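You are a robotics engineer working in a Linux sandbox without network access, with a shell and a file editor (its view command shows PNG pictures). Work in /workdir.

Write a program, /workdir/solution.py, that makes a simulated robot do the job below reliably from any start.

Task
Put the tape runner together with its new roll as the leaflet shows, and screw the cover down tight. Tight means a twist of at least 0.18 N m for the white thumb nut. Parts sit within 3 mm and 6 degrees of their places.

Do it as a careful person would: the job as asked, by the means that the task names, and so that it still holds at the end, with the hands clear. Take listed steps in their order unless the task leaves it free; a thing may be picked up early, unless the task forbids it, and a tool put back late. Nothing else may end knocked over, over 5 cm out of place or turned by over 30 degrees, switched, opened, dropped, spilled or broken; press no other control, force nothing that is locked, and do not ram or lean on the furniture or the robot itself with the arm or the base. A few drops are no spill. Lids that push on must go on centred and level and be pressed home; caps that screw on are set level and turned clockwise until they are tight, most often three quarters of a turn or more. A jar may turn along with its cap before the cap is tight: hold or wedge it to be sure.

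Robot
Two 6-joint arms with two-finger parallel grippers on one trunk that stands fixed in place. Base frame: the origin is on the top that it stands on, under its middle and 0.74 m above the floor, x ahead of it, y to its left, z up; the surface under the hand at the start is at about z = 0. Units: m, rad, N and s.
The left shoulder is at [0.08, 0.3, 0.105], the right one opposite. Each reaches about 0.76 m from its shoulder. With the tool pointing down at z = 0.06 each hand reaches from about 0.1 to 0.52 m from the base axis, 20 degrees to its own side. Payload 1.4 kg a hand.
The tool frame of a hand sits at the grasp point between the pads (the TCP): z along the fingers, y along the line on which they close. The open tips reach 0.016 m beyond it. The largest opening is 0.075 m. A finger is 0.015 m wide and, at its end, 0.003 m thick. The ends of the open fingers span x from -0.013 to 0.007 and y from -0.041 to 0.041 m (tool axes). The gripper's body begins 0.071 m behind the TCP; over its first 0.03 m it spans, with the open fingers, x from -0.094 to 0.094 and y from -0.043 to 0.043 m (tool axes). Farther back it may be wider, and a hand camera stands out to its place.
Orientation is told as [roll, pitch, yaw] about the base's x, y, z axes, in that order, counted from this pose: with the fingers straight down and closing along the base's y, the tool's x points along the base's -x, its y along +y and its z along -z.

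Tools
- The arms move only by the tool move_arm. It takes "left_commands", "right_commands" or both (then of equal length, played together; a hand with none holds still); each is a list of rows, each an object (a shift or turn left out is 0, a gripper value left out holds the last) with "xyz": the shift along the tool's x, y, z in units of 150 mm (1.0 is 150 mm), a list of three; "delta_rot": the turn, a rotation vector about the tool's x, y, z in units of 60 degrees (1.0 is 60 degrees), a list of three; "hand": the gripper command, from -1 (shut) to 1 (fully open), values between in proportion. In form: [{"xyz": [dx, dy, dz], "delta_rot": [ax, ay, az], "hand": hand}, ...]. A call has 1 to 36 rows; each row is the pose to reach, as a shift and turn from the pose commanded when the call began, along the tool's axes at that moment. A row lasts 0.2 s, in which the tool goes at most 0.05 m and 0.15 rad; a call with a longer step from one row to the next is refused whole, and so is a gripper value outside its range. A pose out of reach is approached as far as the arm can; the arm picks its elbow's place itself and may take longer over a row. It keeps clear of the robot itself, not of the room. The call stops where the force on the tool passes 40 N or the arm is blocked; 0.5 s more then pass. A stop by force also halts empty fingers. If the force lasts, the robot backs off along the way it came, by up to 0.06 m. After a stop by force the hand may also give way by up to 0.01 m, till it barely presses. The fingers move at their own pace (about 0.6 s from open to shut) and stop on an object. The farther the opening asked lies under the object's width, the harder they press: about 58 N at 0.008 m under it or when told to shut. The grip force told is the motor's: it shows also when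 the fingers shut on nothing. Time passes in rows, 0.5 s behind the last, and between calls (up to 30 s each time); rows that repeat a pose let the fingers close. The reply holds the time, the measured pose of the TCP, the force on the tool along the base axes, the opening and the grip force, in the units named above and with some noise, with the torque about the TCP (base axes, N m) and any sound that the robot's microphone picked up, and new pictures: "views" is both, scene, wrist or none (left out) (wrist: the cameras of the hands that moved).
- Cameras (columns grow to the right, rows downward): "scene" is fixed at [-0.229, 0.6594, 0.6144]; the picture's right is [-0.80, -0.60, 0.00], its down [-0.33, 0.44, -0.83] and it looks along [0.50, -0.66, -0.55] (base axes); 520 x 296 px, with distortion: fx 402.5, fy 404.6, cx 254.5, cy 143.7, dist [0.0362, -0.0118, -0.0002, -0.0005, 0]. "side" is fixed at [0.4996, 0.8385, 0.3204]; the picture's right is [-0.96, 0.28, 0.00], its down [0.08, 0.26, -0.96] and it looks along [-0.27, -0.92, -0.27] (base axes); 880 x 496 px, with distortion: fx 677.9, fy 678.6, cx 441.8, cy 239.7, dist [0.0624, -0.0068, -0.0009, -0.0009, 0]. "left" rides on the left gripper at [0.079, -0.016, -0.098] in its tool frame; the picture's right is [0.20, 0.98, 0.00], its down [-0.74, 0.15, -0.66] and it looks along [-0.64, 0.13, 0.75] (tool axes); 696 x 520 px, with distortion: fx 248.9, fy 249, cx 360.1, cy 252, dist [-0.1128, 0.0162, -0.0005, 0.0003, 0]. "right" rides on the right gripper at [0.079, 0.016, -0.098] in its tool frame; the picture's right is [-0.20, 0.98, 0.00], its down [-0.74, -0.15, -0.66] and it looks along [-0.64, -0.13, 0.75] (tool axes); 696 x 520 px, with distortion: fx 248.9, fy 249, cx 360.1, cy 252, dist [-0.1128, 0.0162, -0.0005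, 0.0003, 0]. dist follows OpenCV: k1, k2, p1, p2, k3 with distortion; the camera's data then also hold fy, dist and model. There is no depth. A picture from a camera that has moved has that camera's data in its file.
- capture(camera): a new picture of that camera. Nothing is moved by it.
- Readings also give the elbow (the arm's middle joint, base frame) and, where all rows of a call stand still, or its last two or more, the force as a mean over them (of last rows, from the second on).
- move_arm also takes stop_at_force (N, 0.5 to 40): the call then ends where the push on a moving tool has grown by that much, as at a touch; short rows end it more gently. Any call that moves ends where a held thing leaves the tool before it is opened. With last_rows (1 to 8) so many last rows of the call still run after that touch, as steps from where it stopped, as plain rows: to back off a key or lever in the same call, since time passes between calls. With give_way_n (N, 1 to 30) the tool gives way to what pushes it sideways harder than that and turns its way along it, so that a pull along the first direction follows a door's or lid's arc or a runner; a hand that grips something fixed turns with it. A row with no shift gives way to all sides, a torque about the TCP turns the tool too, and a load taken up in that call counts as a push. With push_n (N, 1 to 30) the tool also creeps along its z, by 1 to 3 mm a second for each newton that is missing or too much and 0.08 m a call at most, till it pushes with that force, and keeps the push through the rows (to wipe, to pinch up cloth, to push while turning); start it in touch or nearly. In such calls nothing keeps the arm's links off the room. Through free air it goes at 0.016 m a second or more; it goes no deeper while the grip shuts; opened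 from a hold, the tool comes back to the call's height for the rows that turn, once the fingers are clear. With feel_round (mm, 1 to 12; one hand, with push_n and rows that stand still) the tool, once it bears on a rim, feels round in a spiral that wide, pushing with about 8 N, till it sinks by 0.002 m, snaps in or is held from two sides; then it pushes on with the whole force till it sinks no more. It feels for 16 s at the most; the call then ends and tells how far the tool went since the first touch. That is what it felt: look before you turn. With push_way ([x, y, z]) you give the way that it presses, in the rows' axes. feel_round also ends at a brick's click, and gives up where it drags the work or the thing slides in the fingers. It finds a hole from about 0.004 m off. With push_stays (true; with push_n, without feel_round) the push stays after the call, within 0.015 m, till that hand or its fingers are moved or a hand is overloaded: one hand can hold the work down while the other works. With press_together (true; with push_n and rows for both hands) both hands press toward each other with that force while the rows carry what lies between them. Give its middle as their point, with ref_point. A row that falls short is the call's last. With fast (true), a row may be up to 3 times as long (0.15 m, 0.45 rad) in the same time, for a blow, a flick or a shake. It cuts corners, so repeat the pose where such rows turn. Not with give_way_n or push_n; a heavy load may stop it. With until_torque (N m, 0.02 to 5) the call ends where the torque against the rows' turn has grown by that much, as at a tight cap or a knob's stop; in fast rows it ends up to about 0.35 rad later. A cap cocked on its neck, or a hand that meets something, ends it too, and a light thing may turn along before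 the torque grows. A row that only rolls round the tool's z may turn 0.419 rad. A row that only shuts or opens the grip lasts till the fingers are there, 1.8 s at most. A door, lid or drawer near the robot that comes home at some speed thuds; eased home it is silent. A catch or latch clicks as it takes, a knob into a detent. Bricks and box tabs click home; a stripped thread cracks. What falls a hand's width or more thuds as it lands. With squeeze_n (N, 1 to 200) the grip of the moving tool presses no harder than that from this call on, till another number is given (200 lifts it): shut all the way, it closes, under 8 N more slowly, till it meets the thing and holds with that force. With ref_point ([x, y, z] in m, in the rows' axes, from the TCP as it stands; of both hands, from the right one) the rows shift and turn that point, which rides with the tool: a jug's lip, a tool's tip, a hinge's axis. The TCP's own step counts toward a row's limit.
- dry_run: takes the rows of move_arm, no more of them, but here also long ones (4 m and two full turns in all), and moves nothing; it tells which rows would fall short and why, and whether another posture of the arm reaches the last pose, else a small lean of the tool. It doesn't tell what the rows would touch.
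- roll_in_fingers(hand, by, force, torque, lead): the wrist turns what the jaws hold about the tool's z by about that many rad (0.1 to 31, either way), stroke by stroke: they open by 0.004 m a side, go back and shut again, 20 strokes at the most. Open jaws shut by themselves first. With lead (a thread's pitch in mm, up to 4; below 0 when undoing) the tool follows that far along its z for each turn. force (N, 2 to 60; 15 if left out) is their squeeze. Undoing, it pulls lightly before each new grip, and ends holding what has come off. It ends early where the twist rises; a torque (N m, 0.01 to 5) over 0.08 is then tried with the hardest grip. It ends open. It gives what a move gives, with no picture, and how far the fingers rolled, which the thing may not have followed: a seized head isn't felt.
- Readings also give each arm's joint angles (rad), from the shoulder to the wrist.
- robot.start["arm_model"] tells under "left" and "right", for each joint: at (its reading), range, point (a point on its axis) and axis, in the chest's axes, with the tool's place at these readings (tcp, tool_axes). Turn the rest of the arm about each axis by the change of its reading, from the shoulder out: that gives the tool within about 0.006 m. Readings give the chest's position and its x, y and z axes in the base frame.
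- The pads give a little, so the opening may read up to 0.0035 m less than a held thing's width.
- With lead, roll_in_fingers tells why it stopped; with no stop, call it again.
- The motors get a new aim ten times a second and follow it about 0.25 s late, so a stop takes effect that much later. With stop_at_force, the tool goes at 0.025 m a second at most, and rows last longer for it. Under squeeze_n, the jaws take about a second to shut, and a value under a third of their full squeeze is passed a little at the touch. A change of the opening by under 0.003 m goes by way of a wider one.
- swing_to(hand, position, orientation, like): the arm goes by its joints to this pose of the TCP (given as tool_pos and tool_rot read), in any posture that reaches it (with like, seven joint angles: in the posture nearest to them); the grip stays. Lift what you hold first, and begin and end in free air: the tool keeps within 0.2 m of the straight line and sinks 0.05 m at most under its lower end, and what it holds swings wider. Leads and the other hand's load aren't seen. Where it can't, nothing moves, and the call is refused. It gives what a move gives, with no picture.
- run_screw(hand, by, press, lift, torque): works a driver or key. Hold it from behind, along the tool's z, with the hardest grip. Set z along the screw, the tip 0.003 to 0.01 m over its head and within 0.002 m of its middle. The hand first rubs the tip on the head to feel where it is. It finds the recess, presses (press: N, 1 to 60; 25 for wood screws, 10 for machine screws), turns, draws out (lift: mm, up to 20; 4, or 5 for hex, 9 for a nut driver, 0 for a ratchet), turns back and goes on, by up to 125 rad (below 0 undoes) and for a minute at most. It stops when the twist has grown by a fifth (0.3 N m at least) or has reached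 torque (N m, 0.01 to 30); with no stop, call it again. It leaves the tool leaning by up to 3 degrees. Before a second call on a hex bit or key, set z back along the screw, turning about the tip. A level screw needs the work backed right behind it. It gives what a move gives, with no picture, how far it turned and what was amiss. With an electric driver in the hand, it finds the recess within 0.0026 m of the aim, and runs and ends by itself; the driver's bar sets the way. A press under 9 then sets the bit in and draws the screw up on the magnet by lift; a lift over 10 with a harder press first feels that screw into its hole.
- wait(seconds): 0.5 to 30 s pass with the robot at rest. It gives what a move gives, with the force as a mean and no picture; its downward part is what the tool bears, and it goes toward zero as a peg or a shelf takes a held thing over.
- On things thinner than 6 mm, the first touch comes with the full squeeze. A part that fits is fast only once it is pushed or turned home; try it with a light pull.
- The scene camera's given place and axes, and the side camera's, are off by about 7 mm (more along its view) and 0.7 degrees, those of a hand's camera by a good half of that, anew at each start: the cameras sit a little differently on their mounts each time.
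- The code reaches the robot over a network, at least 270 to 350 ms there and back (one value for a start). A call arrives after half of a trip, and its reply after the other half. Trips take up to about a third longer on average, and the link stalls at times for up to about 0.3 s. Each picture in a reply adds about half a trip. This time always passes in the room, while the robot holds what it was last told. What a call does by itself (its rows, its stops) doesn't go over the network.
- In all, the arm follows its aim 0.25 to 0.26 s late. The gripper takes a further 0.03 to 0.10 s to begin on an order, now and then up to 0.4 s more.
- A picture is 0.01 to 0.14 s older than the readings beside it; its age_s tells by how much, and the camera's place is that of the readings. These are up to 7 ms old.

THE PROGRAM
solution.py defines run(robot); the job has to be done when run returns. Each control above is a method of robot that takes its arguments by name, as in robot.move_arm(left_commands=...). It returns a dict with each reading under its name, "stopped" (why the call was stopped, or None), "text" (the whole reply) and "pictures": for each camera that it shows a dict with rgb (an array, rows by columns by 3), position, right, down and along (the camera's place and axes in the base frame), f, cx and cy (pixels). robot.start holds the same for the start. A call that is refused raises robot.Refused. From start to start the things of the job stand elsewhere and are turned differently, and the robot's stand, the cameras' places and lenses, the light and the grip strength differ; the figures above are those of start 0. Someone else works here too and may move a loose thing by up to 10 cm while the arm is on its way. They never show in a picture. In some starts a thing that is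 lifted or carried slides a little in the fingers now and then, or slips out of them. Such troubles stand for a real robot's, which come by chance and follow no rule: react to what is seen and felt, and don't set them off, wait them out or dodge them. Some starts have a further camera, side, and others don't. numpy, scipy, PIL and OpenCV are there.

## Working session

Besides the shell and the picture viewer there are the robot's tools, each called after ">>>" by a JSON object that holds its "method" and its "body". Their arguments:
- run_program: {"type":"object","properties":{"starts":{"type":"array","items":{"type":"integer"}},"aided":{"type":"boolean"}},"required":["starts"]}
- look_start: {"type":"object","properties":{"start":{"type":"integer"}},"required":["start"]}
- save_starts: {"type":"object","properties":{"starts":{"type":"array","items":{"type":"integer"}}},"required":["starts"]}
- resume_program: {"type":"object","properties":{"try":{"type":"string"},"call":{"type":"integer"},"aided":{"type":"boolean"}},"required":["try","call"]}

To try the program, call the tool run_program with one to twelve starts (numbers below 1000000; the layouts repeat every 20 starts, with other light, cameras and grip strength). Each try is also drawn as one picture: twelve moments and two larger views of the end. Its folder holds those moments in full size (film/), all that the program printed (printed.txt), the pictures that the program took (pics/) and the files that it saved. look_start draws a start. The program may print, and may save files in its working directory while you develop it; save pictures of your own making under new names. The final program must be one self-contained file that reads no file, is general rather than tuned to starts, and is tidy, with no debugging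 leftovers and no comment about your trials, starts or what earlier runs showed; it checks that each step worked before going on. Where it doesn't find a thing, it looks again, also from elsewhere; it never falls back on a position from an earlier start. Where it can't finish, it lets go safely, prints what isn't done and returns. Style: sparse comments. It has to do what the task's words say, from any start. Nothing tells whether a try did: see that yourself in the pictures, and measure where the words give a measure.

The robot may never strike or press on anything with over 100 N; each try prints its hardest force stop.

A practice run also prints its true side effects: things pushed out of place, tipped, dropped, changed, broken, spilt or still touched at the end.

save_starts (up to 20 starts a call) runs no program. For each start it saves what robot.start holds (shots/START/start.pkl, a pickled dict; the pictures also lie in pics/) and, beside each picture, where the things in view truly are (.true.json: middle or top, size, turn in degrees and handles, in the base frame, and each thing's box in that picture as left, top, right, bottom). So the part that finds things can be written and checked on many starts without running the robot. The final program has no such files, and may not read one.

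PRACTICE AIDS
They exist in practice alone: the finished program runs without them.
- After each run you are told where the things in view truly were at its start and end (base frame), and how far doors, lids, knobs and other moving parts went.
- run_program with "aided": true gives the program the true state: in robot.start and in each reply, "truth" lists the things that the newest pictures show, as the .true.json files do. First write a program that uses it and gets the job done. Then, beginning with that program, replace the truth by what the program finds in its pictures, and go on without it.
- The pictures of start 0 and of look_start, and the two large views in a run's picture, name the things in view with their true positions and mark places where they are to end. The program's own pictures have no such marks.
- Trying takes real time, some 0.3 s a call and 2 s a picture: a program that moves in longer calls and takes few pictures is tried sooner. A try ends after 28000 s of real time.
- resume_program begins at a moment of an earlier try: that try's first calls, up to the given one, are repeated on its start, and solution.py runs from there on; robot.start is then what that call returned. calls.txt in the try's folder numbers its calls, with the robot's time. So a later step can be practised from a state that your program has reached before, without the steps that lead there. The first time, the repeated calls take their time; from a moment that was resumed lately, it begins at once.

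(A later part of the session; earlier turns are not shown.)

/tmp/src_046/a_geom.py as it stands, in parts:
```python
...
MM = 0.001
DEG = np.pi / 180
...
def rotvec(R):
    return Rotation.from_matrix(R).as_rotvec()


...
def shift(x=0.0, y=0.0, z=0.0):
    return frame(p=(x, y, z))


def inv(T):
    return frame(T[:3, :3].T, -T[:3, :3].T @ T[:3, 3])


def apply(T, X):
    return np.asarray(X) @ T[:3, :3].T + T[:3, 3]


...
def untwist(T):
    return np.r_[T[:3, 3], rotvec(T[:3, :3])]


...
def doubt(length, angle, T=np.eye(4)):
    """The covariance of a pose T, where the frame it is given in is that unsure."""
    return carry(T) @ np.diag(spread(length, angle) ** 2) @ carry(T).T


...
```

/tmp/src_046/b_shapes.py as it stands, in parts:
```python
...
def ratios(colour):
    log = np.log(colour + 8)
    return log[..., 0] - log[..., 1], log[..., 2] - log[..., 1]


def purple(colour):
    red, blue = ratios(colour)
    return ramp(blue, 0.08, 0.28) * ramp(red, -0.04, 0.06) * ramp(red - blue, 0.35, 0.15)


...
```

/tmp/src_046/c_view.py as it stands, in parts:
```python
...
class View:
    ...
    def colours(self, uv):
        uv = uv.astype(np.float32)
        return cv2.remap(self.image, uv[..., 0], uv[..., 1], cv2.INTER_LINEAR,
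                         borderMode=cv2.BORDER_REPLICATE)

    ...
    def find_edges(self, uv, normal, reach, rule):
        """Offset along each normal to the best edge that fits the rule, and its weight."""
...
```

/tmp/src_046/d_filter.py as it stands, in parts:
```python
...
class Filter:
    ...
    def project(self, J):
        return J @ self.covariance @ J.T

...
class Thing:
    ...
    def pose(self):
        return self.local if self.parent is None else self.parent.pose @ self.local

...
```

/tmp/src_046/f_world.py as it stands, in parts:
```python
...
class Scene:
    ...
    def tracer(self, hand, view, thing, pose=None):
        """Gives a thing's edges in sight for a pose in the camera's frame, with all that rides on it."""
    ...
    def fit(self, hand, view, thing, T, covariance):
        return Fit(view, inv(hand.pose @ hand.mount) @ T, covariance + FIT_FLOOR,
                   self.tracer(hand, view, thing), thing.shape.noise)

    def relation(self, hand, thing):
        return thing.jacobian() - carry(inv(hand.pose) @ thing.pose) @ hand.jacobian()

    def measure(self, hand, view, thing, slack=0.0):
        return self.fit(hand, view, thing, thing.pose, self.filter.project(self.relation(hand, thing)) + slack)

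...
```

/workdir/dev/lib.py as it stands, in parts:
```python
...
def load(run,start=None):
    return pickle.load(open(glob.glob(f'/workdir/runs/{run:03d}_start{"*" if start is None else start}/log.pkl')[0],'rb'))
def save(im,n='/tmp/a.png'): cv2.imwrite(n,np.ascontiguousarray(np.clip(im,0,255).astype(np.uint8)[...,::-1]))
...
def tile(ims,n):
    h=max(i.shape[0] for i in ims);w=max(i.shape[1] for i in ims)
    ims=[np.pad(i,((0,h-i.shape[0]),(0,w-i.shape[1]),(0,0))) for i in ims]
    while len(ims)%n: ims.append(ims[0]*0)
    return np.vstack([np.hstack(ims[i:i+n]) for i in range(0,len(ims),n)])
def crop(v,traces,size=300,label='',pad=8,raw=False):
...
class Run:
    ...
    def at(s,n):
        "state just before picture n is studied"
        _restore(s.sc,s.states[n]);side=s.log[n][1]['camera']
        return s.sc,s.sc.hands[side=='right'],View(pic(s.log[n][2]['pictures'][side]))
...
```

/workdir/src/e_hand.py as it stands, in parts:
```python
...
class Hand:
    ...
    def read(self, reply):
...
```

View /tmp/a.png

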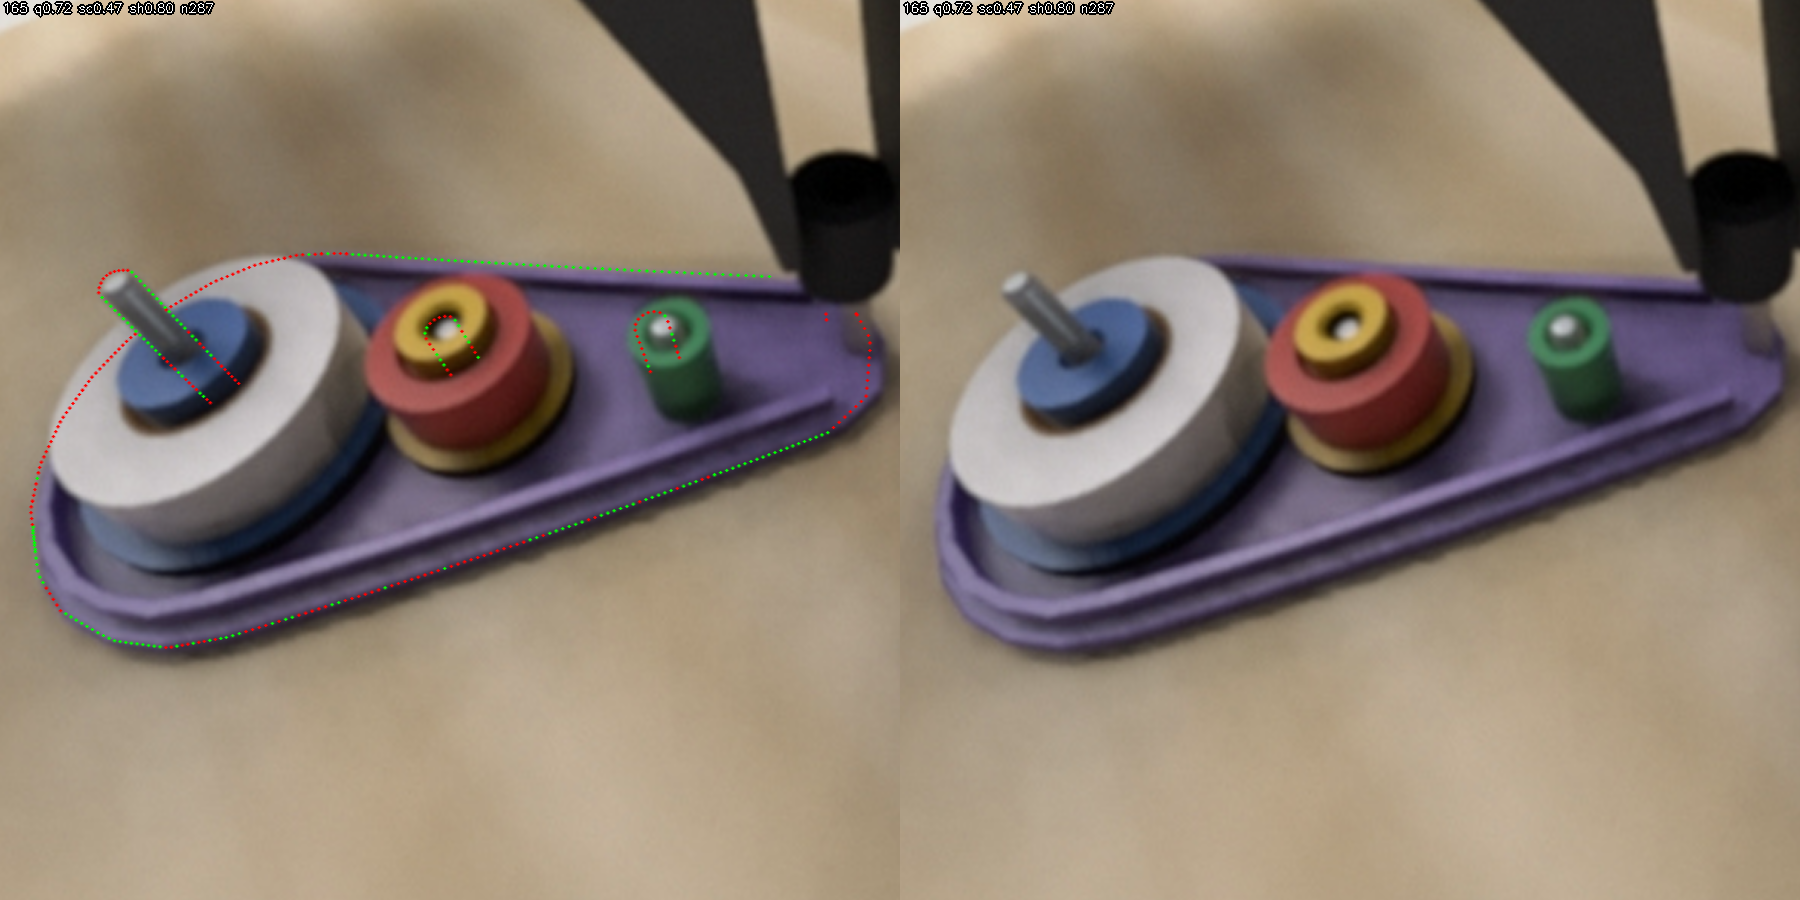

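```bash
cd /workdir; export OMP_NUM_THREADS=1; cat > /tmp/d2.py <<'E'
exec(open('/workdir/dev/lib.py').read())
np.set_printoptions(precision=1,suppress=True,linewidth=200)
r=Run(47,250)
for n in sorted(k for k in r.states if isinstance(k,int) and (120<k<170 or k<10)):
    sc,h,v=r.at(n);cam=h.pose@h.mount
    print(n,h.side,'offs',h.offsets/DEG,'base',untwist(h.base)[:3]*1000,untwist(h.base)[3:]/DEG)
    for t in (sc.case,sc.cover,sc.board):
      if not t.known: continue
      f=sc.measure(h,v,t);C=sc.filter.project(sc.relation(h,t))
      if f.share<.3 and t is not sc.board: continue
      w=sc.measure(h,v,t,doubt(3*MM,.02,shift(*-t.shape.middle)))
      d=lambda f:(apply(cam@f.T,t.shape.middle)-t.middle)*1000
      print('    ',t.name,'q%.2f sc%.2f su%.0f'%(f.quality,f.score,f.surprise),d(f),'| wide q%.2f sc%.2f su%.0f'%(w.quality,w.score,w.surprise),d(w),rotvec((cam@w.T)[:3,:3]@t.pose[:3,:3].T)/DEG,'sd',np.sqrt(np.diag(C))[:3]*1000,np.sqrt(np.diag(C))[3:]/DEG)
E
python /tmp/d2.py; cat src/d_filter.py
```

```text
2 left offs [0. 0. 0. 0. 0. 0.] base [0. 0. 0.] [0. 0. 0.]
4 left offs [0. 0. 0. 0. 0. 0.] base [0. 0. 0.] [0. 0. 0.]
6 right offs [0. 0. 0. 0. 0. 0.] base [0. 0. 0.] [0. 0. 0.]
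8 right offs [0. 0. 0. 0. 0. 0.] base [0. 0. 0.] [0. 0. 0.]
122 left offs [ 0.3  0.8 -0.1 -0.   0.3  2.8] base [ 6.2  1.4 -1.8] [ 0.2 -0.9 -0.1]
     case q0.94 sc0.68 su0 [-0.4 -0.5 -0.1] | wide q0.94 sc0.70 su0 [-0.2 -0.4 -0.2] [-0.   0.4  0.1] sd [1.1 1.2 0.6] [0.2 0.2 0.2]
     cover q0.86 sc0.67 su0 [-0.5 -0.4 -0. ] | wide q0.85 sc0.68 su0 [-0.5 -0.3  0.1] [ 0.2 -0.1  0.2] sd [1.4 1.4 1.2] [0.2 0.2 0.3]
     board q1.00 sc0.76 su0 [ 0.1  0.1 -0.1] | wide q1.00 sc0.76 su0 [ 0.1  0.6 -0.2] [-0.1 -0.   0. ] sd [1.1 1.3 0.8] [0.2 0.2 0.2]
126 left offs [ 0.3  0.8 -0.  -0.   0.3  2.8] base [ 6.3  1.4 -1.7] [ 0.2 -1.  -0.1]
     case q0.98 sc0.71 su1 [-0.1  0.5  0.2] | wide q0.98 sc0.72 su0 [-0.   0.5  0.3] [0.1 0.2 0. ] sd [1.1 0.3 0.7] [0.1 0.2 0.1]
     cover q0.82 sc0.61 su1 [ 0.4  0.2 -0.2] | wide q0.82 sc0.60 su0 [0.3 0.4 0. ] [ 0.2  0.  -0. ] sd [1.1 0.7 1.3] [0.2 0.2 0.2]
     board q0.98 sc0.73 su1 [ 0.4 -0.   0.2] | wide q0.99 sc0.75 su0 [0.4 1.1 0.3] [-0.  0.  0.] sd [0.9 0.9 0.9] [0.2 0.2 0.1]
130 right offs [-0.9  0.9 -1.3 -0.5 -1.9 -0.9] base [-5.6 -5.3 -0.1] [-0.1 -0.4 -0.1]
     board q0.77 sc0.43 su0 [-0.8 -0.4 -0.1] | wide q0.78 sc0.44 su0 [-0.5 -1.  -0.1] [-0.2  0.  -0. ] sd [2.5 1.8 1.9] [0.3 0.3 0.3]
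132 right offs [-1.   0.9 -2.1  0.2 -2.1 -1. ] base [-4.7 -4.8 -3.7] [ 0.  -0.4 -0.1]
     board q0.88 sc0.57 su1 [ 2.1 -0.3  0.9] | wide q0.86 sc0.57 su0 [ 1.4 -0.8  0.8] [-0.2 -0.2 -0.1] sd [2.8 1.7 2. ] [0.3 0.3 0.3]
134 right offs [-1.   0.9 -1.7 -0.  -2.1 -1. ] base [-4.8 -4.6 -2.4] [ 0.1 -0.4 -0.1]
     board q0.92 sc0.63 su0 [0.5 0.1 0.4] | wide q0.92 sc0.63 su0 [ 0.3 -0.2  0.3] [-0.1 -0.  -0.1] sd [2.2 0.8 1.6] [0.2 0.3 0.3]
136 right offs [-1.1  0.9 -1.4 -0.3 -2.1 -1. ] base [-4.9 -4.5 -1.2] [ 0.1 -0.4 -0.1]
     board q0.96 sc0.65 su0 [-0.1  0.1  0. ] | wide q0.96 sc0.66 su0 [-0.1 -0.  -0.2] [-0.1  0.1  0. ] sd [2.  0.6 1.3] [0.2 0.3 0.2]
139 right offs [-1.1  0.9 -1.3 -0.4 -2.1 -1.1] base [-5.1 -4.4 -0.6] [ 0.1 -0.4 -0.1]
     case q0.68 sc0.44 su7 [1.3 1.1 3.8] | wide q0.73 sc0.50 su2 [1.5 1.  3.9] [0.2 0.5 0.1] sd [2.2 1.6 1.6] [0.3 0.3 0.3]
     cover q0.90 sc0.62 su6 [1.4 1.5 1.9] | wide q0.90 sc0.67 su1 [1.2 1.5 2. ] [ 0.6  0.2 -0. ] sd [1.9 1.8 1.4] [0.3 0.3 0.4]
     board q0.95 sc0.59 su4 [0.4 2.3 2.9] | wide q0.96 sc0.63 su1 [0.9 1.  3.2] [0.6 0.1 0.1] sd [2.2 1.9 1.8] [0.3 0.3 0.3]
141 right offs [-0.9  1.1 -0.8 -0.9 -2.1 -0.9] base [-4.4 -5.7  0.4] [-0.  -0.6 -0.1]
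     case q0.63 sc0.42 su6 [0.3 0.6 1.6] | wide q0.72 sc0.49 su0 [0.2 0.4 2. ] [0.1 0.2 0.1] sd [0.3 1.2 0.7] [0.2 0.1 0.1]
     cover q0.89 sc0.65 su3 [0.2 0.6 1. ] | wide q0.89 sc0.68 su0 [-0.1  0.7  1.2] [ 0.3  0.  -0.1] sd [0.7 1.  0.6] [0.2 0.2 0.1]
     board q0.85 sc0.52 su3 [0.3 0.6 1. ] | wide q0.95 sc0.62 su0 [-0.1  0.3  1.6] [ 0.2  0.1 -0. ] sd [0.8 1.  0.9] [0.2 0.2 0.1]
143 right offs [-0.9  1.1 -0.7 -0.9 -2.2 -0.8] base [-4.3 -5.8  0.2] [-0.1 -0.7 -0.1]
     case q0.75 sc0.47 su3 [-0.1  0.2  0.7] | wide q0.80 sc0.53 su0 [-0.1 -0.1  1.1] [0.3 0.3 0.1] sd [1.1 0.7 0.5] [0.2 0.2 0.1]
     cover q0.91 sc0.67 su1 [-0.2  0.1 -0.1] | wide q0.90 sc0.68 su0 [-0.3  0.1 -0. ] [ 0.3  0.2 -0. ] sd [0.8 0.8 0.4] [0.2 0.2 0.2]
     board q0.98 sc0.64 su2 [-0.8  0.8  0.2] | wide q0.98 sc0.64 su0 [-0.7  0.1  0.5] [0.2 0.2 0.1] sd [1.  0.9 0.5] [0.2 0.2 0.1]
145 right offs [-0.9  1.2 -0.7 -1.  -2.2 -0.8] base [-4.3 -5.7  0.5] [-0.1 -0.7 -0.1]
     case q0.79 sc0.51 su2 [ 0.3 -0.   0.7] | wide q0.81 sc0.54 su0 [ 0.4 -0.2  0.8] [-0.1  0.3  0.1] sd [0.6 1.1 0.7] [0.2 0.1 0.1]
     cover q0.89 sc0.67 su0 [0.2 0.  0.1] | wide q0.90 sc0.68 su0 [0.2 0.  0.1] [ 0.2  0.1 -0.1] sd [0.7 1.  0.6] [0.2 0.1 0.1]
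     board q0.98 sc0.63 su0 [-0.1  0.1  0.1] | wide q0.97 sc0.63 su0 [-0.1  0.   0.2] [0.  0.2 0. ] sd [0.9 1.  0.8] [0.2 0.2 0.1]
149 right offs [-0.9  1.2 -0.5 -1.1 -2.1 -0.8] base [-4.3 -5.7  0.9] [-0.1 -0.7 -0.1]
     case q0.65 sc0.44 su3 [0.3 0.4 2. ] | wide q0.66 sc0.47 su1 [0.4 0.3 2.1] [-0.2  0.2  0.2] sd [1.  1.2 1.2] [0.3 0.1 0.2]
     cover q0.80 sc0.58 su3 [0.3 0.5 1.6] | wide q0.81 sc0.58 su0 [0.3 0.5 1.7] [-0.1 -0.   0. ] sd [0.9 1.2 1. ] [0.2 0.2 0.2]
     board q0.96 sc0.61 su2 [-0.   0.9  1.5] | wide q0.96 sc0.62 su0 [-0.1  0.5  1.7] [ 0.2 -0.1  0.1] sd [1.2 1.1 1.4] [0.2 0.2 0.2]
151 right offs [-0.9  1.3 -0.5 -1.2 -2.2 -0.8] base [-4.3 -5.8  0.7] [-0.1 -0.8 -0.1]
     case q0.90 sc0.69 su2 [ 1.4 -0.6 -0.2] | wide q0.94 sc0.75 su2 [ 1.5 -0.5 -0.4] [-0.9  1.   0.3] sd [2.2 1.4 1.7] [0.2 0.2 0.3]
     cover q0.89 sc0.63 su1 [ 0.9 -1.6 -0.1] | wide q0.91 sc0.68 su1 [ 0.3 -2.3  0.2] [-0.   0.5  0. ] sd [1.7 1.5 1.4] [0.2 0.2 0.3]
     board q0.88 sc0.64 su1 [ 1.1 -0.6 -0.4] | wide q0.91 sc0.68 su0 [ 1.  -0.6 -0.2] [ 0.1  0.4 -0.1] sd [2.3 1.6 1.8] [0.2 0.2 0.3]
153 right offs [-0.9  1.1 -0.1 -1.5 -2.2 -0.9] base [-4.2 -5.6  1.6] [-0.1 -0.8 -0.1]
     case q0.90 sc0.71 su2 [ 0.4 -0.  -0.7] | wide q0.91 sc0.75 su1 [ 1.2  0.9 -1.4] [-0.6  0.7  0.5] sd [0.8 1.2 1.1] [0.2 0.1 0.2]
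     cover q0.92 sc0.68 su3 [ 0.4 -0.3 -0.8] | wide q0.93 sc0.70 su0 [-0.2 -1.4 -0.1] [0.1 0.1 0.1] sd [1.1 0.6 1.2] [0.2 0.2 0.2]
     board q0.78 sc0.57 su0 [-0.3 -0.1 -0.4] | wide q0.81 sc0.59 su0 [-0.3 -0.4 -0.5] [0.1 0.3 0.1] sd [1.4 0.5 1.4] [0.1 0.2 0.2]
155 right offs [-0.9  1.1 -0.  -1.6 -2.2 -0.9] base [-4.3 -5.6  2.1] [-0.1 -0.8 -0.1]
     case q0.78 sc0.64 su2 [-1.1  0.1 -0.5] | wide q0.58 sc0.43 su6 [0.1 1.3 1.2] [-0.2  2.6 -0.6] sd [0.9 1.1 1.3] [0.2 0.2 0.1]
     cover q0.93 sc0.70 su1 [-0.7 -0.1 -0.4] | wide q0.91 sc0.70 su0 [-1.2 -0.9 -0.2] [ 0.1  0.3 -0.1] sd [1.1 0.8 1.1] [0.2 0.2 0.1]
     board q0.82 sc0.55 su1 [-1.4  0.1 -0.5] | wide q0.82 sc0.60 su1 [-1.9 -0.3  1.1] [-0.6 -0.3  0.1] sd [1.2 0.8 1.5] [0.2 0.2 0.1]
159 right offs [-0.9  1.1  0.  -1.7 -2.2 -0.9] base [-4.2 -5.7  2.1] [-0.2 -0.8 -0.1]
     case q0.54 sc0.35 su6 [-1.2  3.5  0.4] | wide q0.68 sc0.46 su2 [-1.5  5.  -0.6] [0.3 0.  0.3] sd [2.  1.4 1.4] [0.3 0.2 0.3]
     cover q0.87 sc0.61 su1 [-0.3  1.5  0.4] | wide q0.87 sc0.62 su0 [-0.4  1.6  0.5] [0.2 0.1 0.2] sd [1.6 1.6 1.2] [0.3 0.3 0.3]
     board q0.99 sc0.70 su2 [-1.4  1.7  1.2] | wide q0.99 sc0.70 su0 [-1.2  0.6  1.4] [0.4 0.2 0.1] sd [1.9 1.7 1.6] [0.3 0.3 0.3]
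161 right offs [-1.   1.2  0.  -1.7 -2.2 -0.9] base [-4.3 -5.8  2. ] [-0.2 -0.8 -0.1]
     case q0.71 sc0.46 su4 [-1.2  1.1 -0.8] | wide q0.68 sc0.46 su1 [-1.4  1.7 -1.4] [-0.   0.2  0.2] sd [1.1 1.  1. ] [0.2 0.2 0.2]
     cover q0.87 sc0.63 su3 [-1.1  1.2 -0.5] | wide q0.88 sc0.64 su0 [-1.2  1.2 -0.4] [0.2 0.2 0.1] sd [1.  1.  0.9] [0.2 0.2 0.1]
     board q0.99 sc0.68 su3 [-1.5  0.7  0. ] | wide q1.00 sc0.69 su0 [-1.4  0.2 -0.1] [0.3 0.3 0.1] sd [1.1 1.1 1.1] [0.2 0.2 0.1]
163 right offs [-1.   1.2  0.  -1.7 -2.2 -0.9] base [-4.2 -5.7  2.1] [-0.2 -0.9 -0.1]
     case q0.69 sc0.44 su1 [-0.   0.2 -0.4] | wide q0.70 sc0.47 su0 [-0.2  1.  -1.2] [-0.2  0.   0.1] sd [0.4 0.4 0.5] [0.1 0.1 0.2]
     cover q0.87 sc0.63 su0 [-0.1  0.1  0.2] | wide q0.88 sc0.64 su0 [-0.2  0.2  0.4] [ 0.1  0.  -0. ] sd [0.4 0.4 0.4] [0.1 0.1 0.1]
     board q0.98 sc0.67 su1 [-0.1  0.1  0.1] | wide q0.98 sc0.69 su0 [-0.5  0.1  0.2] [ 0.1 -0.  -0. ] sd [0.4 0.4 0.6] [0.1 0.1 0.1]
165 right offs [-1.   1.2  0.  -1.7 -2.2 -0.9] base [-4.2 -5.7  2.1] [-0.2 -0.9 -0.1]
     case q0.72 sc0.47 su2 [ 0.4  0.1 -0.1] | wide q0.69 sc0.47 su0 [ 0.3  0.8 -0.9] [-0.1 -0.   0.1] sd [0.5 0.2 0.3] [0.1 0.1 0.1]
     cover q0.88 sc0.61 su2 [ 0.3 -0.2  0.4] | wide q0.90 sc0.64 su0 [ 0.2 -0.1  0.6] [ 0.1  0.  -0.1] sd [0.4 0.3 0.2] [0.1 0.1 0.1]
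     board q0.98 sc0.65 su0 [-0.   0.1  0.1] | wide q0.99 sc0.69 su0 [0.  0.1 0.5] [ 0.1 -0.1 -0. ] sd [0.4 0.4 0.2] [0.1 0.1 0.1]
167 right offs [-1.   1.2  0.  -1.7 -2.2 -0.9] base [-4.2 -5.8  2.1] [-0.2 -0.9 -0.1]
     case q0.60 sc0.37 su4 [-1.1  0.2 -0.9] | wide q0.64 sc0.44 su1 [-1.4  1.2 -1.9] [-0.   0.2  0.1] sd [0.6 1.1 0.9] [0.2 0.1 0.1]
     cover q0.89 sc0.62 su4 [-1.1  0.2 -0.7] | wide q0.89 sc0.64 su0 [-1.3  0.2 -0.6] [ 0.1  0.2 -0. ] sd [0.8 0.9 0.7] [0.2 0.2 0.1]
     board q0.97 sc0.62 su2 [-1.1 -0.3 -0.2] | wide q0.99 sc0.68 su0 [-1.6 -0.2 -0.4] [ 0.1  0.2 -0.1] sd [0.9 0.9 1. ] [0.2 0.2 0.1]
169 right offs [-1.   1.2  0.  -1.8 -2.2 -0.9] base [-4.1 -5.7  2.2] [-0.2 -0.9 -0.1]
     case q0.65 sc0.44 su1 [ 0.3  0.4 -0.4] | wide q0.67 sc0.46 su0 [ 0.3  0.8 -0.9] [0.1 0.1 0.2] sd [0.2 1.  0.9] [0.2 0.1 0.1]
     cover q0.89 sc0.63 su1 [-0.  -0.2  0.6] | wide q0.88 sc0.64 su0 [-0.  -0.2  0.6] [ 0.1  0.1 -0.1] sd [0.7 0.9 0.8] [0.2 0.2 0.1]
     board q0.99 sc0.67 su0 [0.2 0.2 0.3] | wide q0.99 sc0.68 su0 [0.  0.1 0.3] [ 0.1 -0.  -0.1] sd [0.8 0.8 1.1] [0.2 0.2 0.1]


# ---------------------------------------------------------------- estimation

class Filter:
    """One Kalman filter over the arms' errors and the things' poses."""

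    def __init__(self):
        self.covariance, self.members = np.zeros((0, 0)), []

    def enrol(self, member, sigma):
        member.slots = len(self.covariance) + np.arange(len(sigma))
        self.covariance = block_diag(self.covariance, np.diag(sigma ** 2))
        self.members.append(member)

    def select(self, slots):
        return np.eye(len(self.covariance))[slots]

    def rewrite(self, slots, J, sigma=0.0):
        """Makes the unknowns in these slots J times all unknowns, plus noise."""
        self.covariance[slots] = J @ self.covariance
        self.covariance[:, slots] = self.covariance @ J.T
        self.covariance[slots, slots] += sigma ** 2

    def project(self, J):
        return J @ self.covariance @ J.T

    def fuse(self, J, info, pull, floor=0.0):
        """Takes in evidence on J times the unknowns, given in information form."""
        gain = self.covariance @ J.T @ np.linalg.inv(np.eye(len(J)) + info @ (self.project(J) + floor))
        self.covariance -= gain @ info @ J @ self.covariance
        self.covariance = (self.covariance + self.covariance.T) / 2
        for member in self.members:
            member.nudge(gain[member.slots] @ pull)

    def assume(self, J, error, sigma, limit=np.inf):
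        """Takes in that J times the unknowns equals error, unless that is too unlikely."""
        if error @ np.linalg.solve(self.project(J) + np.diag(sigma ** 2), error) > limit:
            return False
        self.fuse(J, np.diag(sigma ** -2.0), error / sigma ** 2)
        return True


class Thing:
    """A rigid thing that lies in the room, sits on the case or rides in a hand."""

    def __init__(self, name, shape, filter_):
        self.name, self.shape, self.filter = name, shape, filter_
        self.parent, self.local, self.laid_at, self.glimpses = None, np.eye(4), [], []
        self.known = self.resting = self.stale = self.missed = self.fallen = self.doubted = False
        filter_.enrol(self, np.ones(6))

    @property
    def pose(self):
        return self.local if self.parent is None else self.parent.pose @ self.local

    @property
    def middle(self):
        return apply(self.pose, self.shape.middle)

    def jacobian(self):
        J = self.filter.select(self.slots)
        return J if self.parent is None else J + carry(self.local) @ self.parent.jacobian()

    def nudge(self, step):
        self.local = self.local @ twist(step)

    def loosen(self, covariance):
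        self.filter.covariance[np.ix_(self.slots, self.slots)] += covariance
        self.resting &= np.trace(covariance[3:5, 3:5]) < 1e-4

    def put(self, parent, local, sigma):
        self.parent, self.local, self.known, self.resting, self.missed = parent, local, True, False, False
        self.filter.rewrite(self.slots, 0 * self.filter.select(self.slots), sigma)

    def attach(self, parent):
        T, J = self.pose, self.jacobian()
        if parent is not None:
            T = inv(parent.pose) @ T
            J = J - carry(T) @ parent.jacobian()
        self.parent, self.local, self.resting = parent, T, False
        self.filter.rewrite(self.slots, J)

    def flip(self):
        """Takes the other end of a reversible thing for its foot."""
        self.local = self.local @ self.shape.flip
        self.filter.rewrite(self.slots, carry(self.shape.flip) @ self.filter.select(self.slots))

    def rides(self, other):
        return self.parent is other or isinstance(self.parent, Thing) and self.parent.rides(other)

    def solids(self):
        T = self.pose
        return [(T, solid) for solid in self.shape.solids]
```

```bash
cd /workdir; export OMP_NUM_THREADS=1; for s in 1000 1001 1002; do python -c "
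import json,glob
for c in ('left','right','scene'):
    d=json.load(open('shots/$s/pics/000_%s.json'%c));print(c,d['f'],d.get('fy'),d['cx'],d['cy'],d.get('dist'))"; done; cat > /tmp/d2.py <<'E'
exec(open('/workdir/dev/lib.py').read())
np.set_printoptions(precision=1,suppress=True,linewidth=200)
r=Run(47,250);ims=[]
for n in (139,165):
    sc,h,v=r.at(n);cam=h.pose@h.mount;t=sc.case
    for dx in (-2,0,2,4,6):
      for dz in (0,3):
        T=t.pose@shift(dx*MM,0,dz*MM);f=sc.fit(h,v,t,T,doubt(1*MM,.005))
        print(n,dx,dz,'q%.2f sc%.2f'%(f.quality,f.score),untwist(inv(t.pose)@cam@f.T)[:3]*1000,untwist(inv(t.pose)@cam@f.T)[3:]/DEG,f.grown)
    f=sc.measure(h,v,t,doubt(3*MM,.02));tr=sc.tracer(h,v,t)(f.T)[0]
    ims.append(crop(v,tr,1000,str(n),8)[200:800])
    for x in tr:
        off,w=v.find_edges(x.uv,x.normal,4,x.rule)
        if x.telling==1: print(' '.join('%.1f'%o if ww>0 else '-' for o,ww in zip(off[::3],w[::3])))
save(tile(ims,1))
E
python /tmp/d2.py; sed -n 1,110p src/b_shapes.py
```

```text
left 248.9 249.0 360.1 252.0 [-0.1128, 0.0162, -0.0005, 0.0003, 0]
right 248.9 249.0 360.1 252.0 [-0.1128, 0.0162, -0.0005, 0.0003, 0]
scene 402.5 404.6 254.5 143.7 [0.0362, -0.0118, -0.0002, -0.0005, 0]
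left 248.9 249.0 360.1 252.0 [-0.1128, 0.0162, -0.0005, 0.0003, 0]
right 248.9 249.0 360.1 252.0 [-0.1128, 0.0162, -0.0005, 0.0003, 0]
scene 356.6 358.4 254.5 143.7 [0.0362, -0.0118, -0.0002, -0.0005, 0]
left 248.9 249.0 360.1 252.0 [-0.1128, 0.0162, -0.0005, 0.0003, 0]
right 248.9 249.0 360.1 252.0 [-0.1128, 0.0162, -0.0005, 0.0003, 0]
scene 398.5 400.5 254.5 143.7 [0.0362, -0.0118, -0.0002, -0.0005, 0]
139 -2 0 q0.72 sc0.45 [0.1 1.7 3.8] [-0.2  0.2 -0.1] [-0.   0.5]
139 -2 3 q0.73 sc0.48 [0.1 1.6 4.1] [-0.1  0.2 -0. ] [-0.1  0.5]
139 0 0 q0.70 sc0.45 [0.2 1.7 3.9] [-0.2  0.2 -0. ] [-0.   0.5]
139 0 3 q0.73 sc0.49 [0.2 1.6 4.2] [-0.1  0.3  0. ] [-0.1  0.5]
139 2 0 q0.54 sc0.36 [0.5 2.2 2.7] [ 0.  -0.1  0. ] [-0.1  0.5]
139 2 3 q0.73 sc0.49 [0.3 1.5 4.2] [-0.2  0.3  0. ] [-0.1  0.5]
139 4 0 q0.11 sc0.08 [3.4 0.4 1.4] [ 0.1 -0.1  0.1] [0.  0.5]
139 4 3 q0.72 sc0.48 [0.3 1.5 4.2] [-0.2  0.3  0.1] [-0.1  0.5]
139 6 0 q0.09 sc0.07 [6.1 0.1 0.7] [ 0.1 -0.  -0. ] [0.  0.5]
139 6 3 q0.31 sc0.16 [3.8 1.9 3.7] [-0.2 -0.   0.2] [-0.1  0.5]
-0.5 -0.0 -0.0 -0.5 -0.3 -0.1 -0.0 -0.3 -0.0 -0.1 -0.4 -0.3 -0.1 -0.1 -0.4 -0.1 -0.2 0.1 -0.1 -0.1 -3.7 -3.8 -0.1 -0.3 -4.0 0.0 -4.0 -4.1 -0.3 0.1 -0.3 -0.4 -4.1 -0.2 - -4.1 -0.3 - -0.2 - -0.3 -0.3 - 0.1 - - - -4.2 -0.0 -3.2 -3.4 -0.1 -1.9 0.0 0.1 -0.1 -0.5
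0.3 0.1 -0.4 -0.0 -0.1 - - - - -0.2 0.1 0.3 0.3 -0.4 -0.4 0.3 0.2 0.0 -0.3
165 -2 0 q0.71 sc0.48 [-0.3  0.7 -0.9] [-0.1  0.   0.1] [-0.   0.5]
165 -2 3 q0.64 sc0.45 [-0.1  0.4 -0.1] [-0.2  0.1  0. ] [-0.1  0.5]
165 0 0 q0.67 sc0.46 [-0.   0.5 -0.7] [-0.1 -0.   0.1] [-0.1  0.5]
165 0 3 q0.66 sc0.44 [ 0.2  0.2 -0. ] [-0.1  0.   0. ] [-0.2  0.5]
165 2 0 q0.71 sc0.47 [ 0.2  0.4 -0.5] [-0.1 -0.1  0.1] [-0.1  0.5]
165 2 3 q0.70 sc0.44 [0.5 0.1 0.2] [-0.1 -0.   0. ] [-0.2  0.5]
165 4 0 q0.54 sc0.34 [ 1.   0.  -0.4] [ 0.1 -0.2  0.1] [-0.1  0.5]
165 4 3 q0.59 sc0.35 [ 1.1 -0.1  0.7] [-0.  -0.2  0. ] [-0.2  0.5]
165 6 0 q0.52 sc0.32 [ 5.  -0.5 -0.5] [-0.2  0.1  0. ] [-0.1  0.5]
165 6 3 q0.41 sc0.24 [ 3.7 -0.5  3. ] [-0.  -0.1  0.1] [-0.   0.5]
0.2 -1.3 - - 2.8 2.3 1.2 0.1 0.1 0.2 -0.1 0.2 -0.1 3.4 0.1 0.0 -0.1 0.1 -0.2 -0.1 3.6 -0.2 - 3.7 - - - - 3.5 - - 3.5 -0.0 3.6 -0.1 - -0.2 -0.1 - - -0.4 -0.5 0.2 0.4 0.3 0.8 0.8 0.4 -0.7 -0.5 0.4 -1.6 -1.2
-0.5 -0.2 0.0 - 0.0 -0.2 -0.2 0.3 -0.0 -0.3 0.1 0.3 0.4 -0.0 0.1 0.2 -0.0 0.1 -0.1 0.2 -0.3 -0.0 0.1 0.3 0.1 0.0 -0.3 -1.4 0.1


# ---------------------------------------------------------------- colours
# A tint tells how much a colour is a thing's own, from 0 to 1. An edge rule
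# tells how well the colours inside and outside an edge fit that edge.

def ratios(colour):
    log = np.log(colour + 8)
    return log[..., 0] - log[..., 1], log[..., 2] - log[..., 1]


def purple(colour):
    red, blue = ratios(colour)
    return ramp(blue, 0.08, 0.28) * ramp(red, -0.04, 0.06) * ramp(red - blue, 0.35, 0.15)


def blue(colour):
    red, blue = ratios(colour)
    return ramp(blue - red, 0.15, 0.45) * ramp(red, 0.0, -0.08) * ramp(blue, 0.0, 0.12)


def yellow(colour):
    red, blue = ratios(colour)
    return ramp(blue, -0.35, -1.0) * ramp(red, 0.65, 0.45) * ramp(red, -0.2, -0.05)


def red(colour):
    red, blue = ratios(colour)
    return ramp(red, 0.35, 0.7) * ramp(red + blue, 0.0, 0.3)


def green(colour):
    red, blue = ratios(colour)
    return ramp(red, -0.08, -0.3) * ramp(blue, 0.0, -0.12)


def wood(colour):
    red, blue = ratios(colour)
    return ramp(red - blue, 0.12, 0.3) * ramp(blue, -0.75, -0.55) * ramp(blue, 0.0, -0.08)


def brown(colour):
    red, blue = ratios(colour)
    return ramp(red - blue, 0.35, 0.6) * ramp(red, 0.12, 0.25) * ramp(blue, -0.12, -0.25)


def pale(colour):
    red, blue = ratios(colour)
    return ramp(np.abs(red - blue), 0.3, 0.15) * ramp(np.abs(blue), 0.25, 0.12)


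def black(colour):
    return ramp(colour.max(-1), 110, 70) * pale(colour + 30)


def brightness(colour):
    return np.log(colour.mean(-1) + 8)


def pierced_white(image):
    """Dark spots with a pale ring all round them."""
    circle = cv2.circle(np.zeros((7, 7), np.uint8), (3, 3), 3, 1)
    light = brightness(image).astype(np.float32)
    paleness = cv2.blur(pale(image).astype(np.float32), (7, 7))
    return paleness * ramp(cv2.erode(light, circle) - light, 0.0, 0.35)


def leaving(tint):
    return lambda inner, outer: ramp(tint(inner) - tint(outer), 0.2, 0.6)


def entering(tint):
    return lambda inner, outer: ramp(tint(outer) - tint(inner), 0.2, 0.6)


def darker(inner, outer):
    return ramp(brightness(outer) - brightness(inner), 0.06, 0.25)


def core_edge(inner, outer):
    return darker(inner, outer) * ramp(np.abs(ratios(outer) - np.array(ratios(inner))).max(0), 0.02, 0.1)


def dark_edge(inner, outer):
    return ramp(brightness(outer) - brightness(inner), 0.2, 0.5) * ramp(inner.max(-1), 150, 110)


def yellow_edge(inner, outer):
    (red, blue), beyond = ratios(inner), ratios(outer)[1]
    glaring = ramp(blue, -0.32, -0.45) * ramp(beyond - blue, 0.08, 0.25) * ramp(np.abs(red), 0.3, 0.2)
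    return np.maximum(leaving(yellow)(inner, outer), 0.6 * glaring)


def green_edge(inner, outer):
    shaded = dark_edge(inner, outer) * ramp(inner[..., 1] - inner[..., 0], -4, 8)
    return np.maximum(leaving(green)(inner, outer), 0.6 * shaded)


def finger_edge(inner, outer):
    return 1.0 * (inner.max(-1) < 110) * (outer.max(-1) > 1.6 * inner.max(-1))


def white_edge(inner, outer):
    return pale(inner) * ramp(norm(inner - outer, axis=-1), 8, 20) * ramp(inner.max(-1), 50, 70)


def steel_edge(inner, outer):
    return 1.0 * (purple(inner) <= purple(outer) + 0.1)
```

View /tmp/a.png

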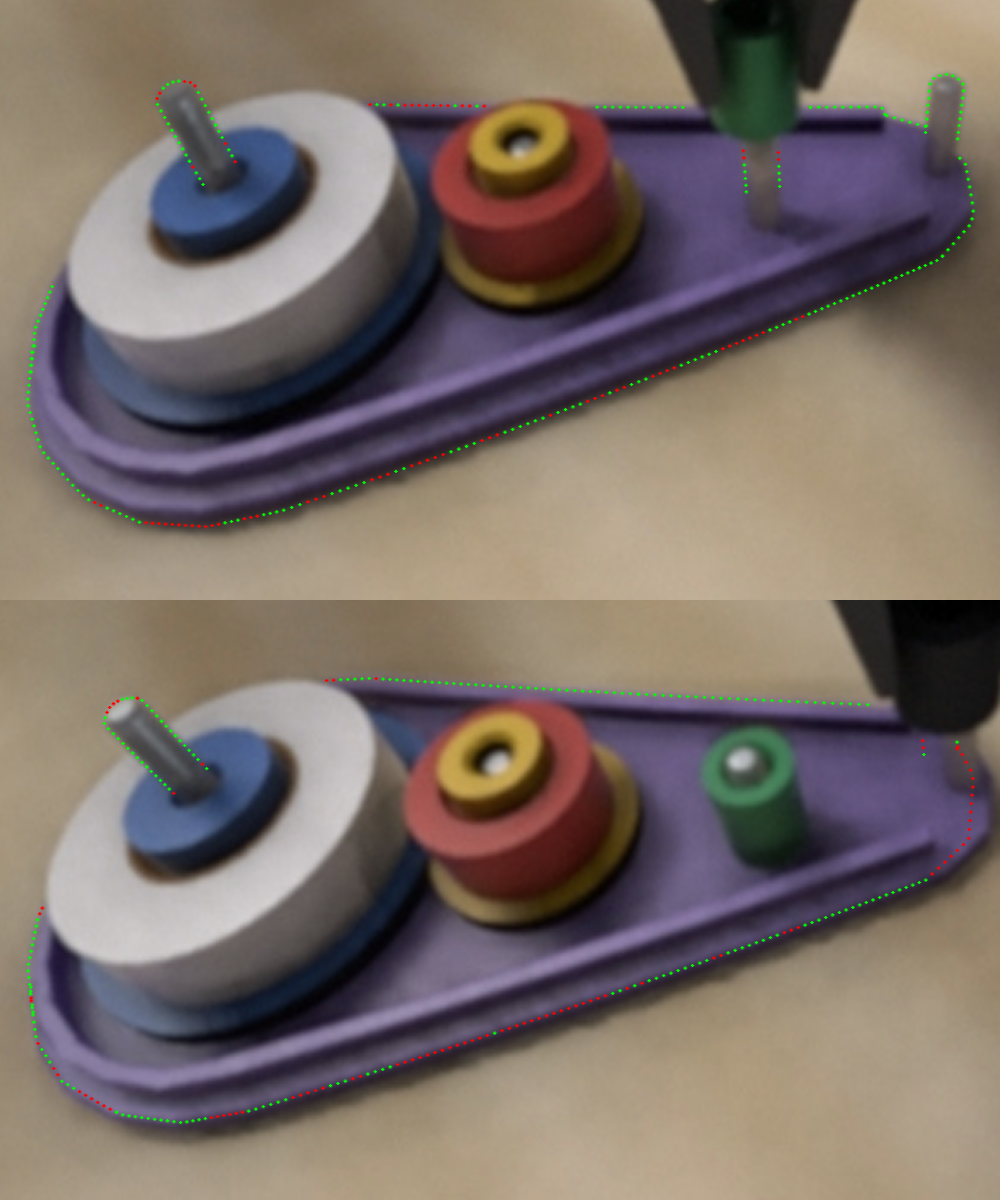

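```bash
cd /workdir; export OMP_NUM_THREADS=1; cat > /tmp/d2.py <<'E'
exec(open('/workdir/dev/lib.py').read())
np.set_printoptions(precision=2,suppress=True,linewidth=220)
r=Run(47,250)
for n in (165,139,126):
    sc,h,v=r.at(n);t=sc.case
    f=sc.measure(h,v,t);x=sc.tracer(h,v,t)(f.T)[0][0]
    ts=np.arange(-6,7.)
    sel=slice(60,120) if n!=126 else slice(60,120)
    c=v.colours(x.uv[sel,None]+ts[:,None]*x.normal[sel,None]).mean(0)
    print(n,ts);print(' G   ',c[:,1].round());print(' red ',ratios(c)[0]);print(' blue',ratios(c)[1]);print(' purp',purple(c))
    print(' grey',v.image[-45:-5,335:385].mean((0,1)))
E
python /tmp/d2.py; ls -d runs/*/log.pkl | sed 's/runs.//; s/.log.pkl//' | tr '\n' ' '; ls -d runs/*/states.pkl | wc -l; sed -n 110,226p src/b_shapes.py
```

```text
165 [-6. -5. -4. -3. -2. -1.  0.  1.  2.  3.  4.  5.  6.]
 G    [58. 70. 79. 86. 83. 69. 52. 40. 38. 45. 55. 67. 84.]
 red  [0.11 0.09 0.09 0.1  0.11 0.13 0.17 0.19 0.18 0.14 0.12 0.11 0.1 ]
 blue [ 0.21  0.2   0.21  0.23  0.26  0.29  0.31  0.27  0.16  0.02 -0.07 -0.13 -0.15]
 purp [0.66 0.61 0.67 0.77 0.89 1.   1.   0.95 0.4  0.   0.   0.   0.  ]
 grey [28.94 28.89 28.92]
139 [-6. -5. -4. -3. -2. -1.  0.  1.  2.  3.  4.  5.  6.]
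 G    [ 69.  60.  47.  37.  34.  40.  52.  63.  77.  95. 113. 125. 132.]
 red  [0.13 0.14 0.17 0.21 0.2  0.16 0.12 0.11 0.11 0.1  0.1  0.1  0.1 ]
 blue [ 0.33  0.33  0.33  0.3   0.21  0.07 -0.04 -0.11 -0.15 -0.17 -0.16 -0.17 -0.17]
 purp [1.   1.   1.   1.   0.63 0.   0.   0.   0.   0.   0.   0.   0.  ]
 grey [30.08 30.02 30.05]
126 [-6. -5. -4. -3. -2. -1.  0.  1.  2.  3.  4.  5.  6.]
 G    [ 75.  70.  67.  72.  81.  92. 112. 133. 146. 153. 159. 163. 167.]
 red  [0.17 0.16 0.16 0.16 0.15 0.14 0.13 0.12 0.12 0.12 0.12 0.12 0.12]
 blue [ 0.39  0.4   0.41  0.39  0.34  0.24  0.09 -0.04 -0.12 -0.15 -0.16 -0.16 -0.16]
 purp [1.   1.   1.   1.   1.   0.78 0.03 0.   0.   0.   0.   0.   0.  ]
 grey [61.71 61.59 61.58]
003_start0 005_start1 005_start10 005_start18 005_start9 006_start18 007_start20 007_start21 007_start24 007_start26 007_start27 007_start28 007_start29 007_start31 007_start33 007_start34 007_start35 007_start36 008_start0 009_start0 010_start0 011_start0 012_start0 013_start0 014_start0 015_start0 016_start0 017_start0 018_start0 019_start40 020_start41 020_start44 020_start47 020_start54 021_start47 022_start47 023_start47 024_start62 024_start63 024_start65 024_start66 024_start67 024_start68 024_start69 024_start71 024_start73 024_start75 024_start76 024_start77 025_start66 025_start69 025_start70 025_start72 025_start75 025_start78 025_start79 026_start69 026_start70 026_start75 027_start80 027_start81 027_start82 027_start83 027_start84 027_start85 027_start86 027_start87 027_start88 027_start91 027_start94 027_start96 028_start104 028_start114 028_start134 028_start89 028_start90 028_start92 028_start93 028_start94 028_start95 028_start97 028_start98 028_start99 032_start201 033_start40 033_start41 033_start42 033_start43 033_start45 033_start49 034_start40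 034_start50 034_start52 034_start53 035_start40 035_start50 035_start52 035_start53 040_start216 041_start1043 041_start216 041_start217 042_start1006 042_start1043 042_start217 042_start94 043_start300 043_start301 043_start302 043_start303 043_start304 043_start305 043_start306 043_start307 043_start308 043_start309 043_start311 043_start94 044_start305 044_start310 044_start312 044_start313 044_start314 044_start315 044_start316 044_start317 044_start318 044_start319 044_start334 044_start335 045_start343 045_start347 045_start351 045_start353 047_start11 047_start14 047_start24 047_start250 047_start35 121

def any_edge(inner, outer):
    return ramp(norm(inner - outer, axis=-1), 8, 20)


# ---------------------------------------------------------------- shapes (mm)

class Edge:
    """The outline of a convex set of corners.

    outer is its rule against the background and inner its rule against the thing
    itself. Edges of telling 1 or 2 have to be found, those of 0 only help.
    A flat one with facing 1 or -1 shows only from above or below. A chamfered
    one shifts with the light by its slop.
    """

    def __init__(self, corners, outer=None, inner=None, telling=1, facing=0, above=-1000, slop=0):
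        self.corners = np.asarray(corners, float) * MM
        self.outer, self.inner, self.telling = outer, inner, telling
        self.facing, self.above, self.slop = facing, above * MM, slop * MM

    def sample(self, view, T):
        return silhouette(view, T, self.corners)


class Rim(Edge):
    """The edges of a flat polygon that may reach past the camera."""

    def sample(self, view, T):
        ends = np.roll(self.corners, -1, 0)
        points = [np.linspace(a, b, int(norm(b - a) / 0.004), False)
                  for a, b in zip(self.corners, ends)]
        tangents = [np.tile(unit(p[0] - p[1]), (len(p), 1)) for p in points]
        return np.vstack(points), np.vstack(tangents)


class Shape:
    """A thing's build, z up from its foot. It is sought by its mark, a part of it with that tint.

    A round one lies on its side at the tilt side, and falls back on its foot from the tilt steady.
    """

    def __init__(self, solids, edges, mark, tint, grips=(0, 0, 0), width=0, noise=0.3, reversible=False,
                 side=90, steady=27):
        self.solids = [Solid(corners) for corners in solids]
        self.edges, self.noise, self.reversible = edges, noise, reversible
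        self.mark, self.tint, self.groups = mark * MM, tint, max(edge.telling for edge in edges)
        self.grips, self.width = np.atleast_2d(grips) * MM, width * MM
        self.side, self.steady = side * DEG, steady * DEG
        self.corners = np.vstack([solid.corners for solid in self.solids])
        self.middle = (self.corners.min(0) + self.corners.max(0)) / 2
        self.radius = norm((self.corners - self.middle)[:, :2], axis=1).max()
        self.flip = frame(rot([np.pi, 0, 0]), 2 * self.middle)
        self.round = norm(self.middle[:2]) < MM and self.radius < 0.1
        self.cloud = np.vstack([solid.surface(max(4, self.radius / MM / 12)) for solid in self.solids])


def wheel(radius, hub, steady, tint, rule, disc=4, height=25, bore=3.6):
    plate, boss = cylinder(radius, 0, disc), cylinder(hub, disc, height)
    return Shape([plate, boss],
                 [Edge(cylinder(radius, disc), rule, rule, facing=1),
                  Edge(cylinder(radius, 0), rule, rule, facing=-1),
                  Edge(boss, rule),
                  Edge(cylinder(radius, 0), dark_edge, telling=0),
                  Edge(boss, inner=any_edge, telling=0, above=disc + 3),
                  Edge(cylinder(hub, height), inner=any_edge, telling=0, facing=1),
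                  Edge(cylinder(bore, height), inner=darker, telling=2, facing=1, slop=0.6),
                  Edge(cylinder(bore, 0), inner=darker, telling=2, facing=-1, slop=0.6)],
                 cylinder(radius, disc + 3), tint, (0, 0, 17), 2 * hub,
                 side=90 + np.arctan2(radius - hub, height - disc) / DEG, steady=steady)


def tube(radius, bore, height, tint, rule, grip):
    body = cylinder(radius, 0, height)
    edges = [Edge(body, rule)]
    for level, facing in ((height, 1), (0, -1)):
        edges += [Edge(cylinder(radius, level), inner=any_edge, telling=0, facing=facing),
                  Edge(cylinder(bore, level), inner=darker, telling=0, facing=facing, slop=0.6)]
    return Shape([body], edges, cylinder(radius + 2, height / 2), tint,
                 (0, 0, grip), 2 * radius, reversible=True)


def tape_roll(radius=27, core=14.4, height=15):
    body = cylinder(radius, 0, height)
    edges = [Edge(body, white_edge)]
    for level, facing in ((height, 1), (0, -1)):
        edges += [Edge(cylinder(core, level), inner=core_edge, telling=2, facing=facing),
                  Edge(cylinder(radius, level), inner=any_edge, telling=0, facing=facing)]
    return Shape([body], edges, cylinder(core, height), brown, (0, 0, 10), 2 * radius, reversible=True)


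def thumb_nut(radius=13.8, collar=10, step=4, bore=3.4, height=14):
    head, foot = cylinder(radius, step, height), cylinder(collar, 0, step)
    return Shape([head, foot],
                 [Edge(head, white_edge, slop=0.1),
                  Edge(cylinder(bore, height), inner=darker, telling=2, facing=1),
                  Edge(cylinder(bore, 0), inner=darker, telling=2, facing=-1),
                  Edge(cylinder(collar, 0), white_edge, any_edge, telling=2, facing=-1),
                  Edge(cylinder(radius, height), inner=any_edge, telling=0, facing=1),
                  Edge(cylinder(radius, step), inner=any_edge, telling=0, facing=-1),
                  Edge(foot, white_edge, telling=0)],
                 cylinder(bore, height), pierced_white, (0, 0, 10.5), 2 * radius, steady=35)


def teardrop(radius, *nose):
    a = np.radians(np.linspace(77, 283, 15))
    half = np.array(nose, float)
    return np.vstack([radius * np.c_[np.cos(a), np.sin(a)], half * [1, -1], half[::-1]])


PINS = {"post": (0, 0, 48.5), "drive": (50.5, 0, 26.4),
        "guide": (90.1, -5.05, 26.4), "nose": (125.1, 0, 26.4)}
PLATE = 3.9
OUTLINE = teardrop(43.9, (119.4, 17.4), (128, 11), (130.8, 0))


def runner_case():
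```

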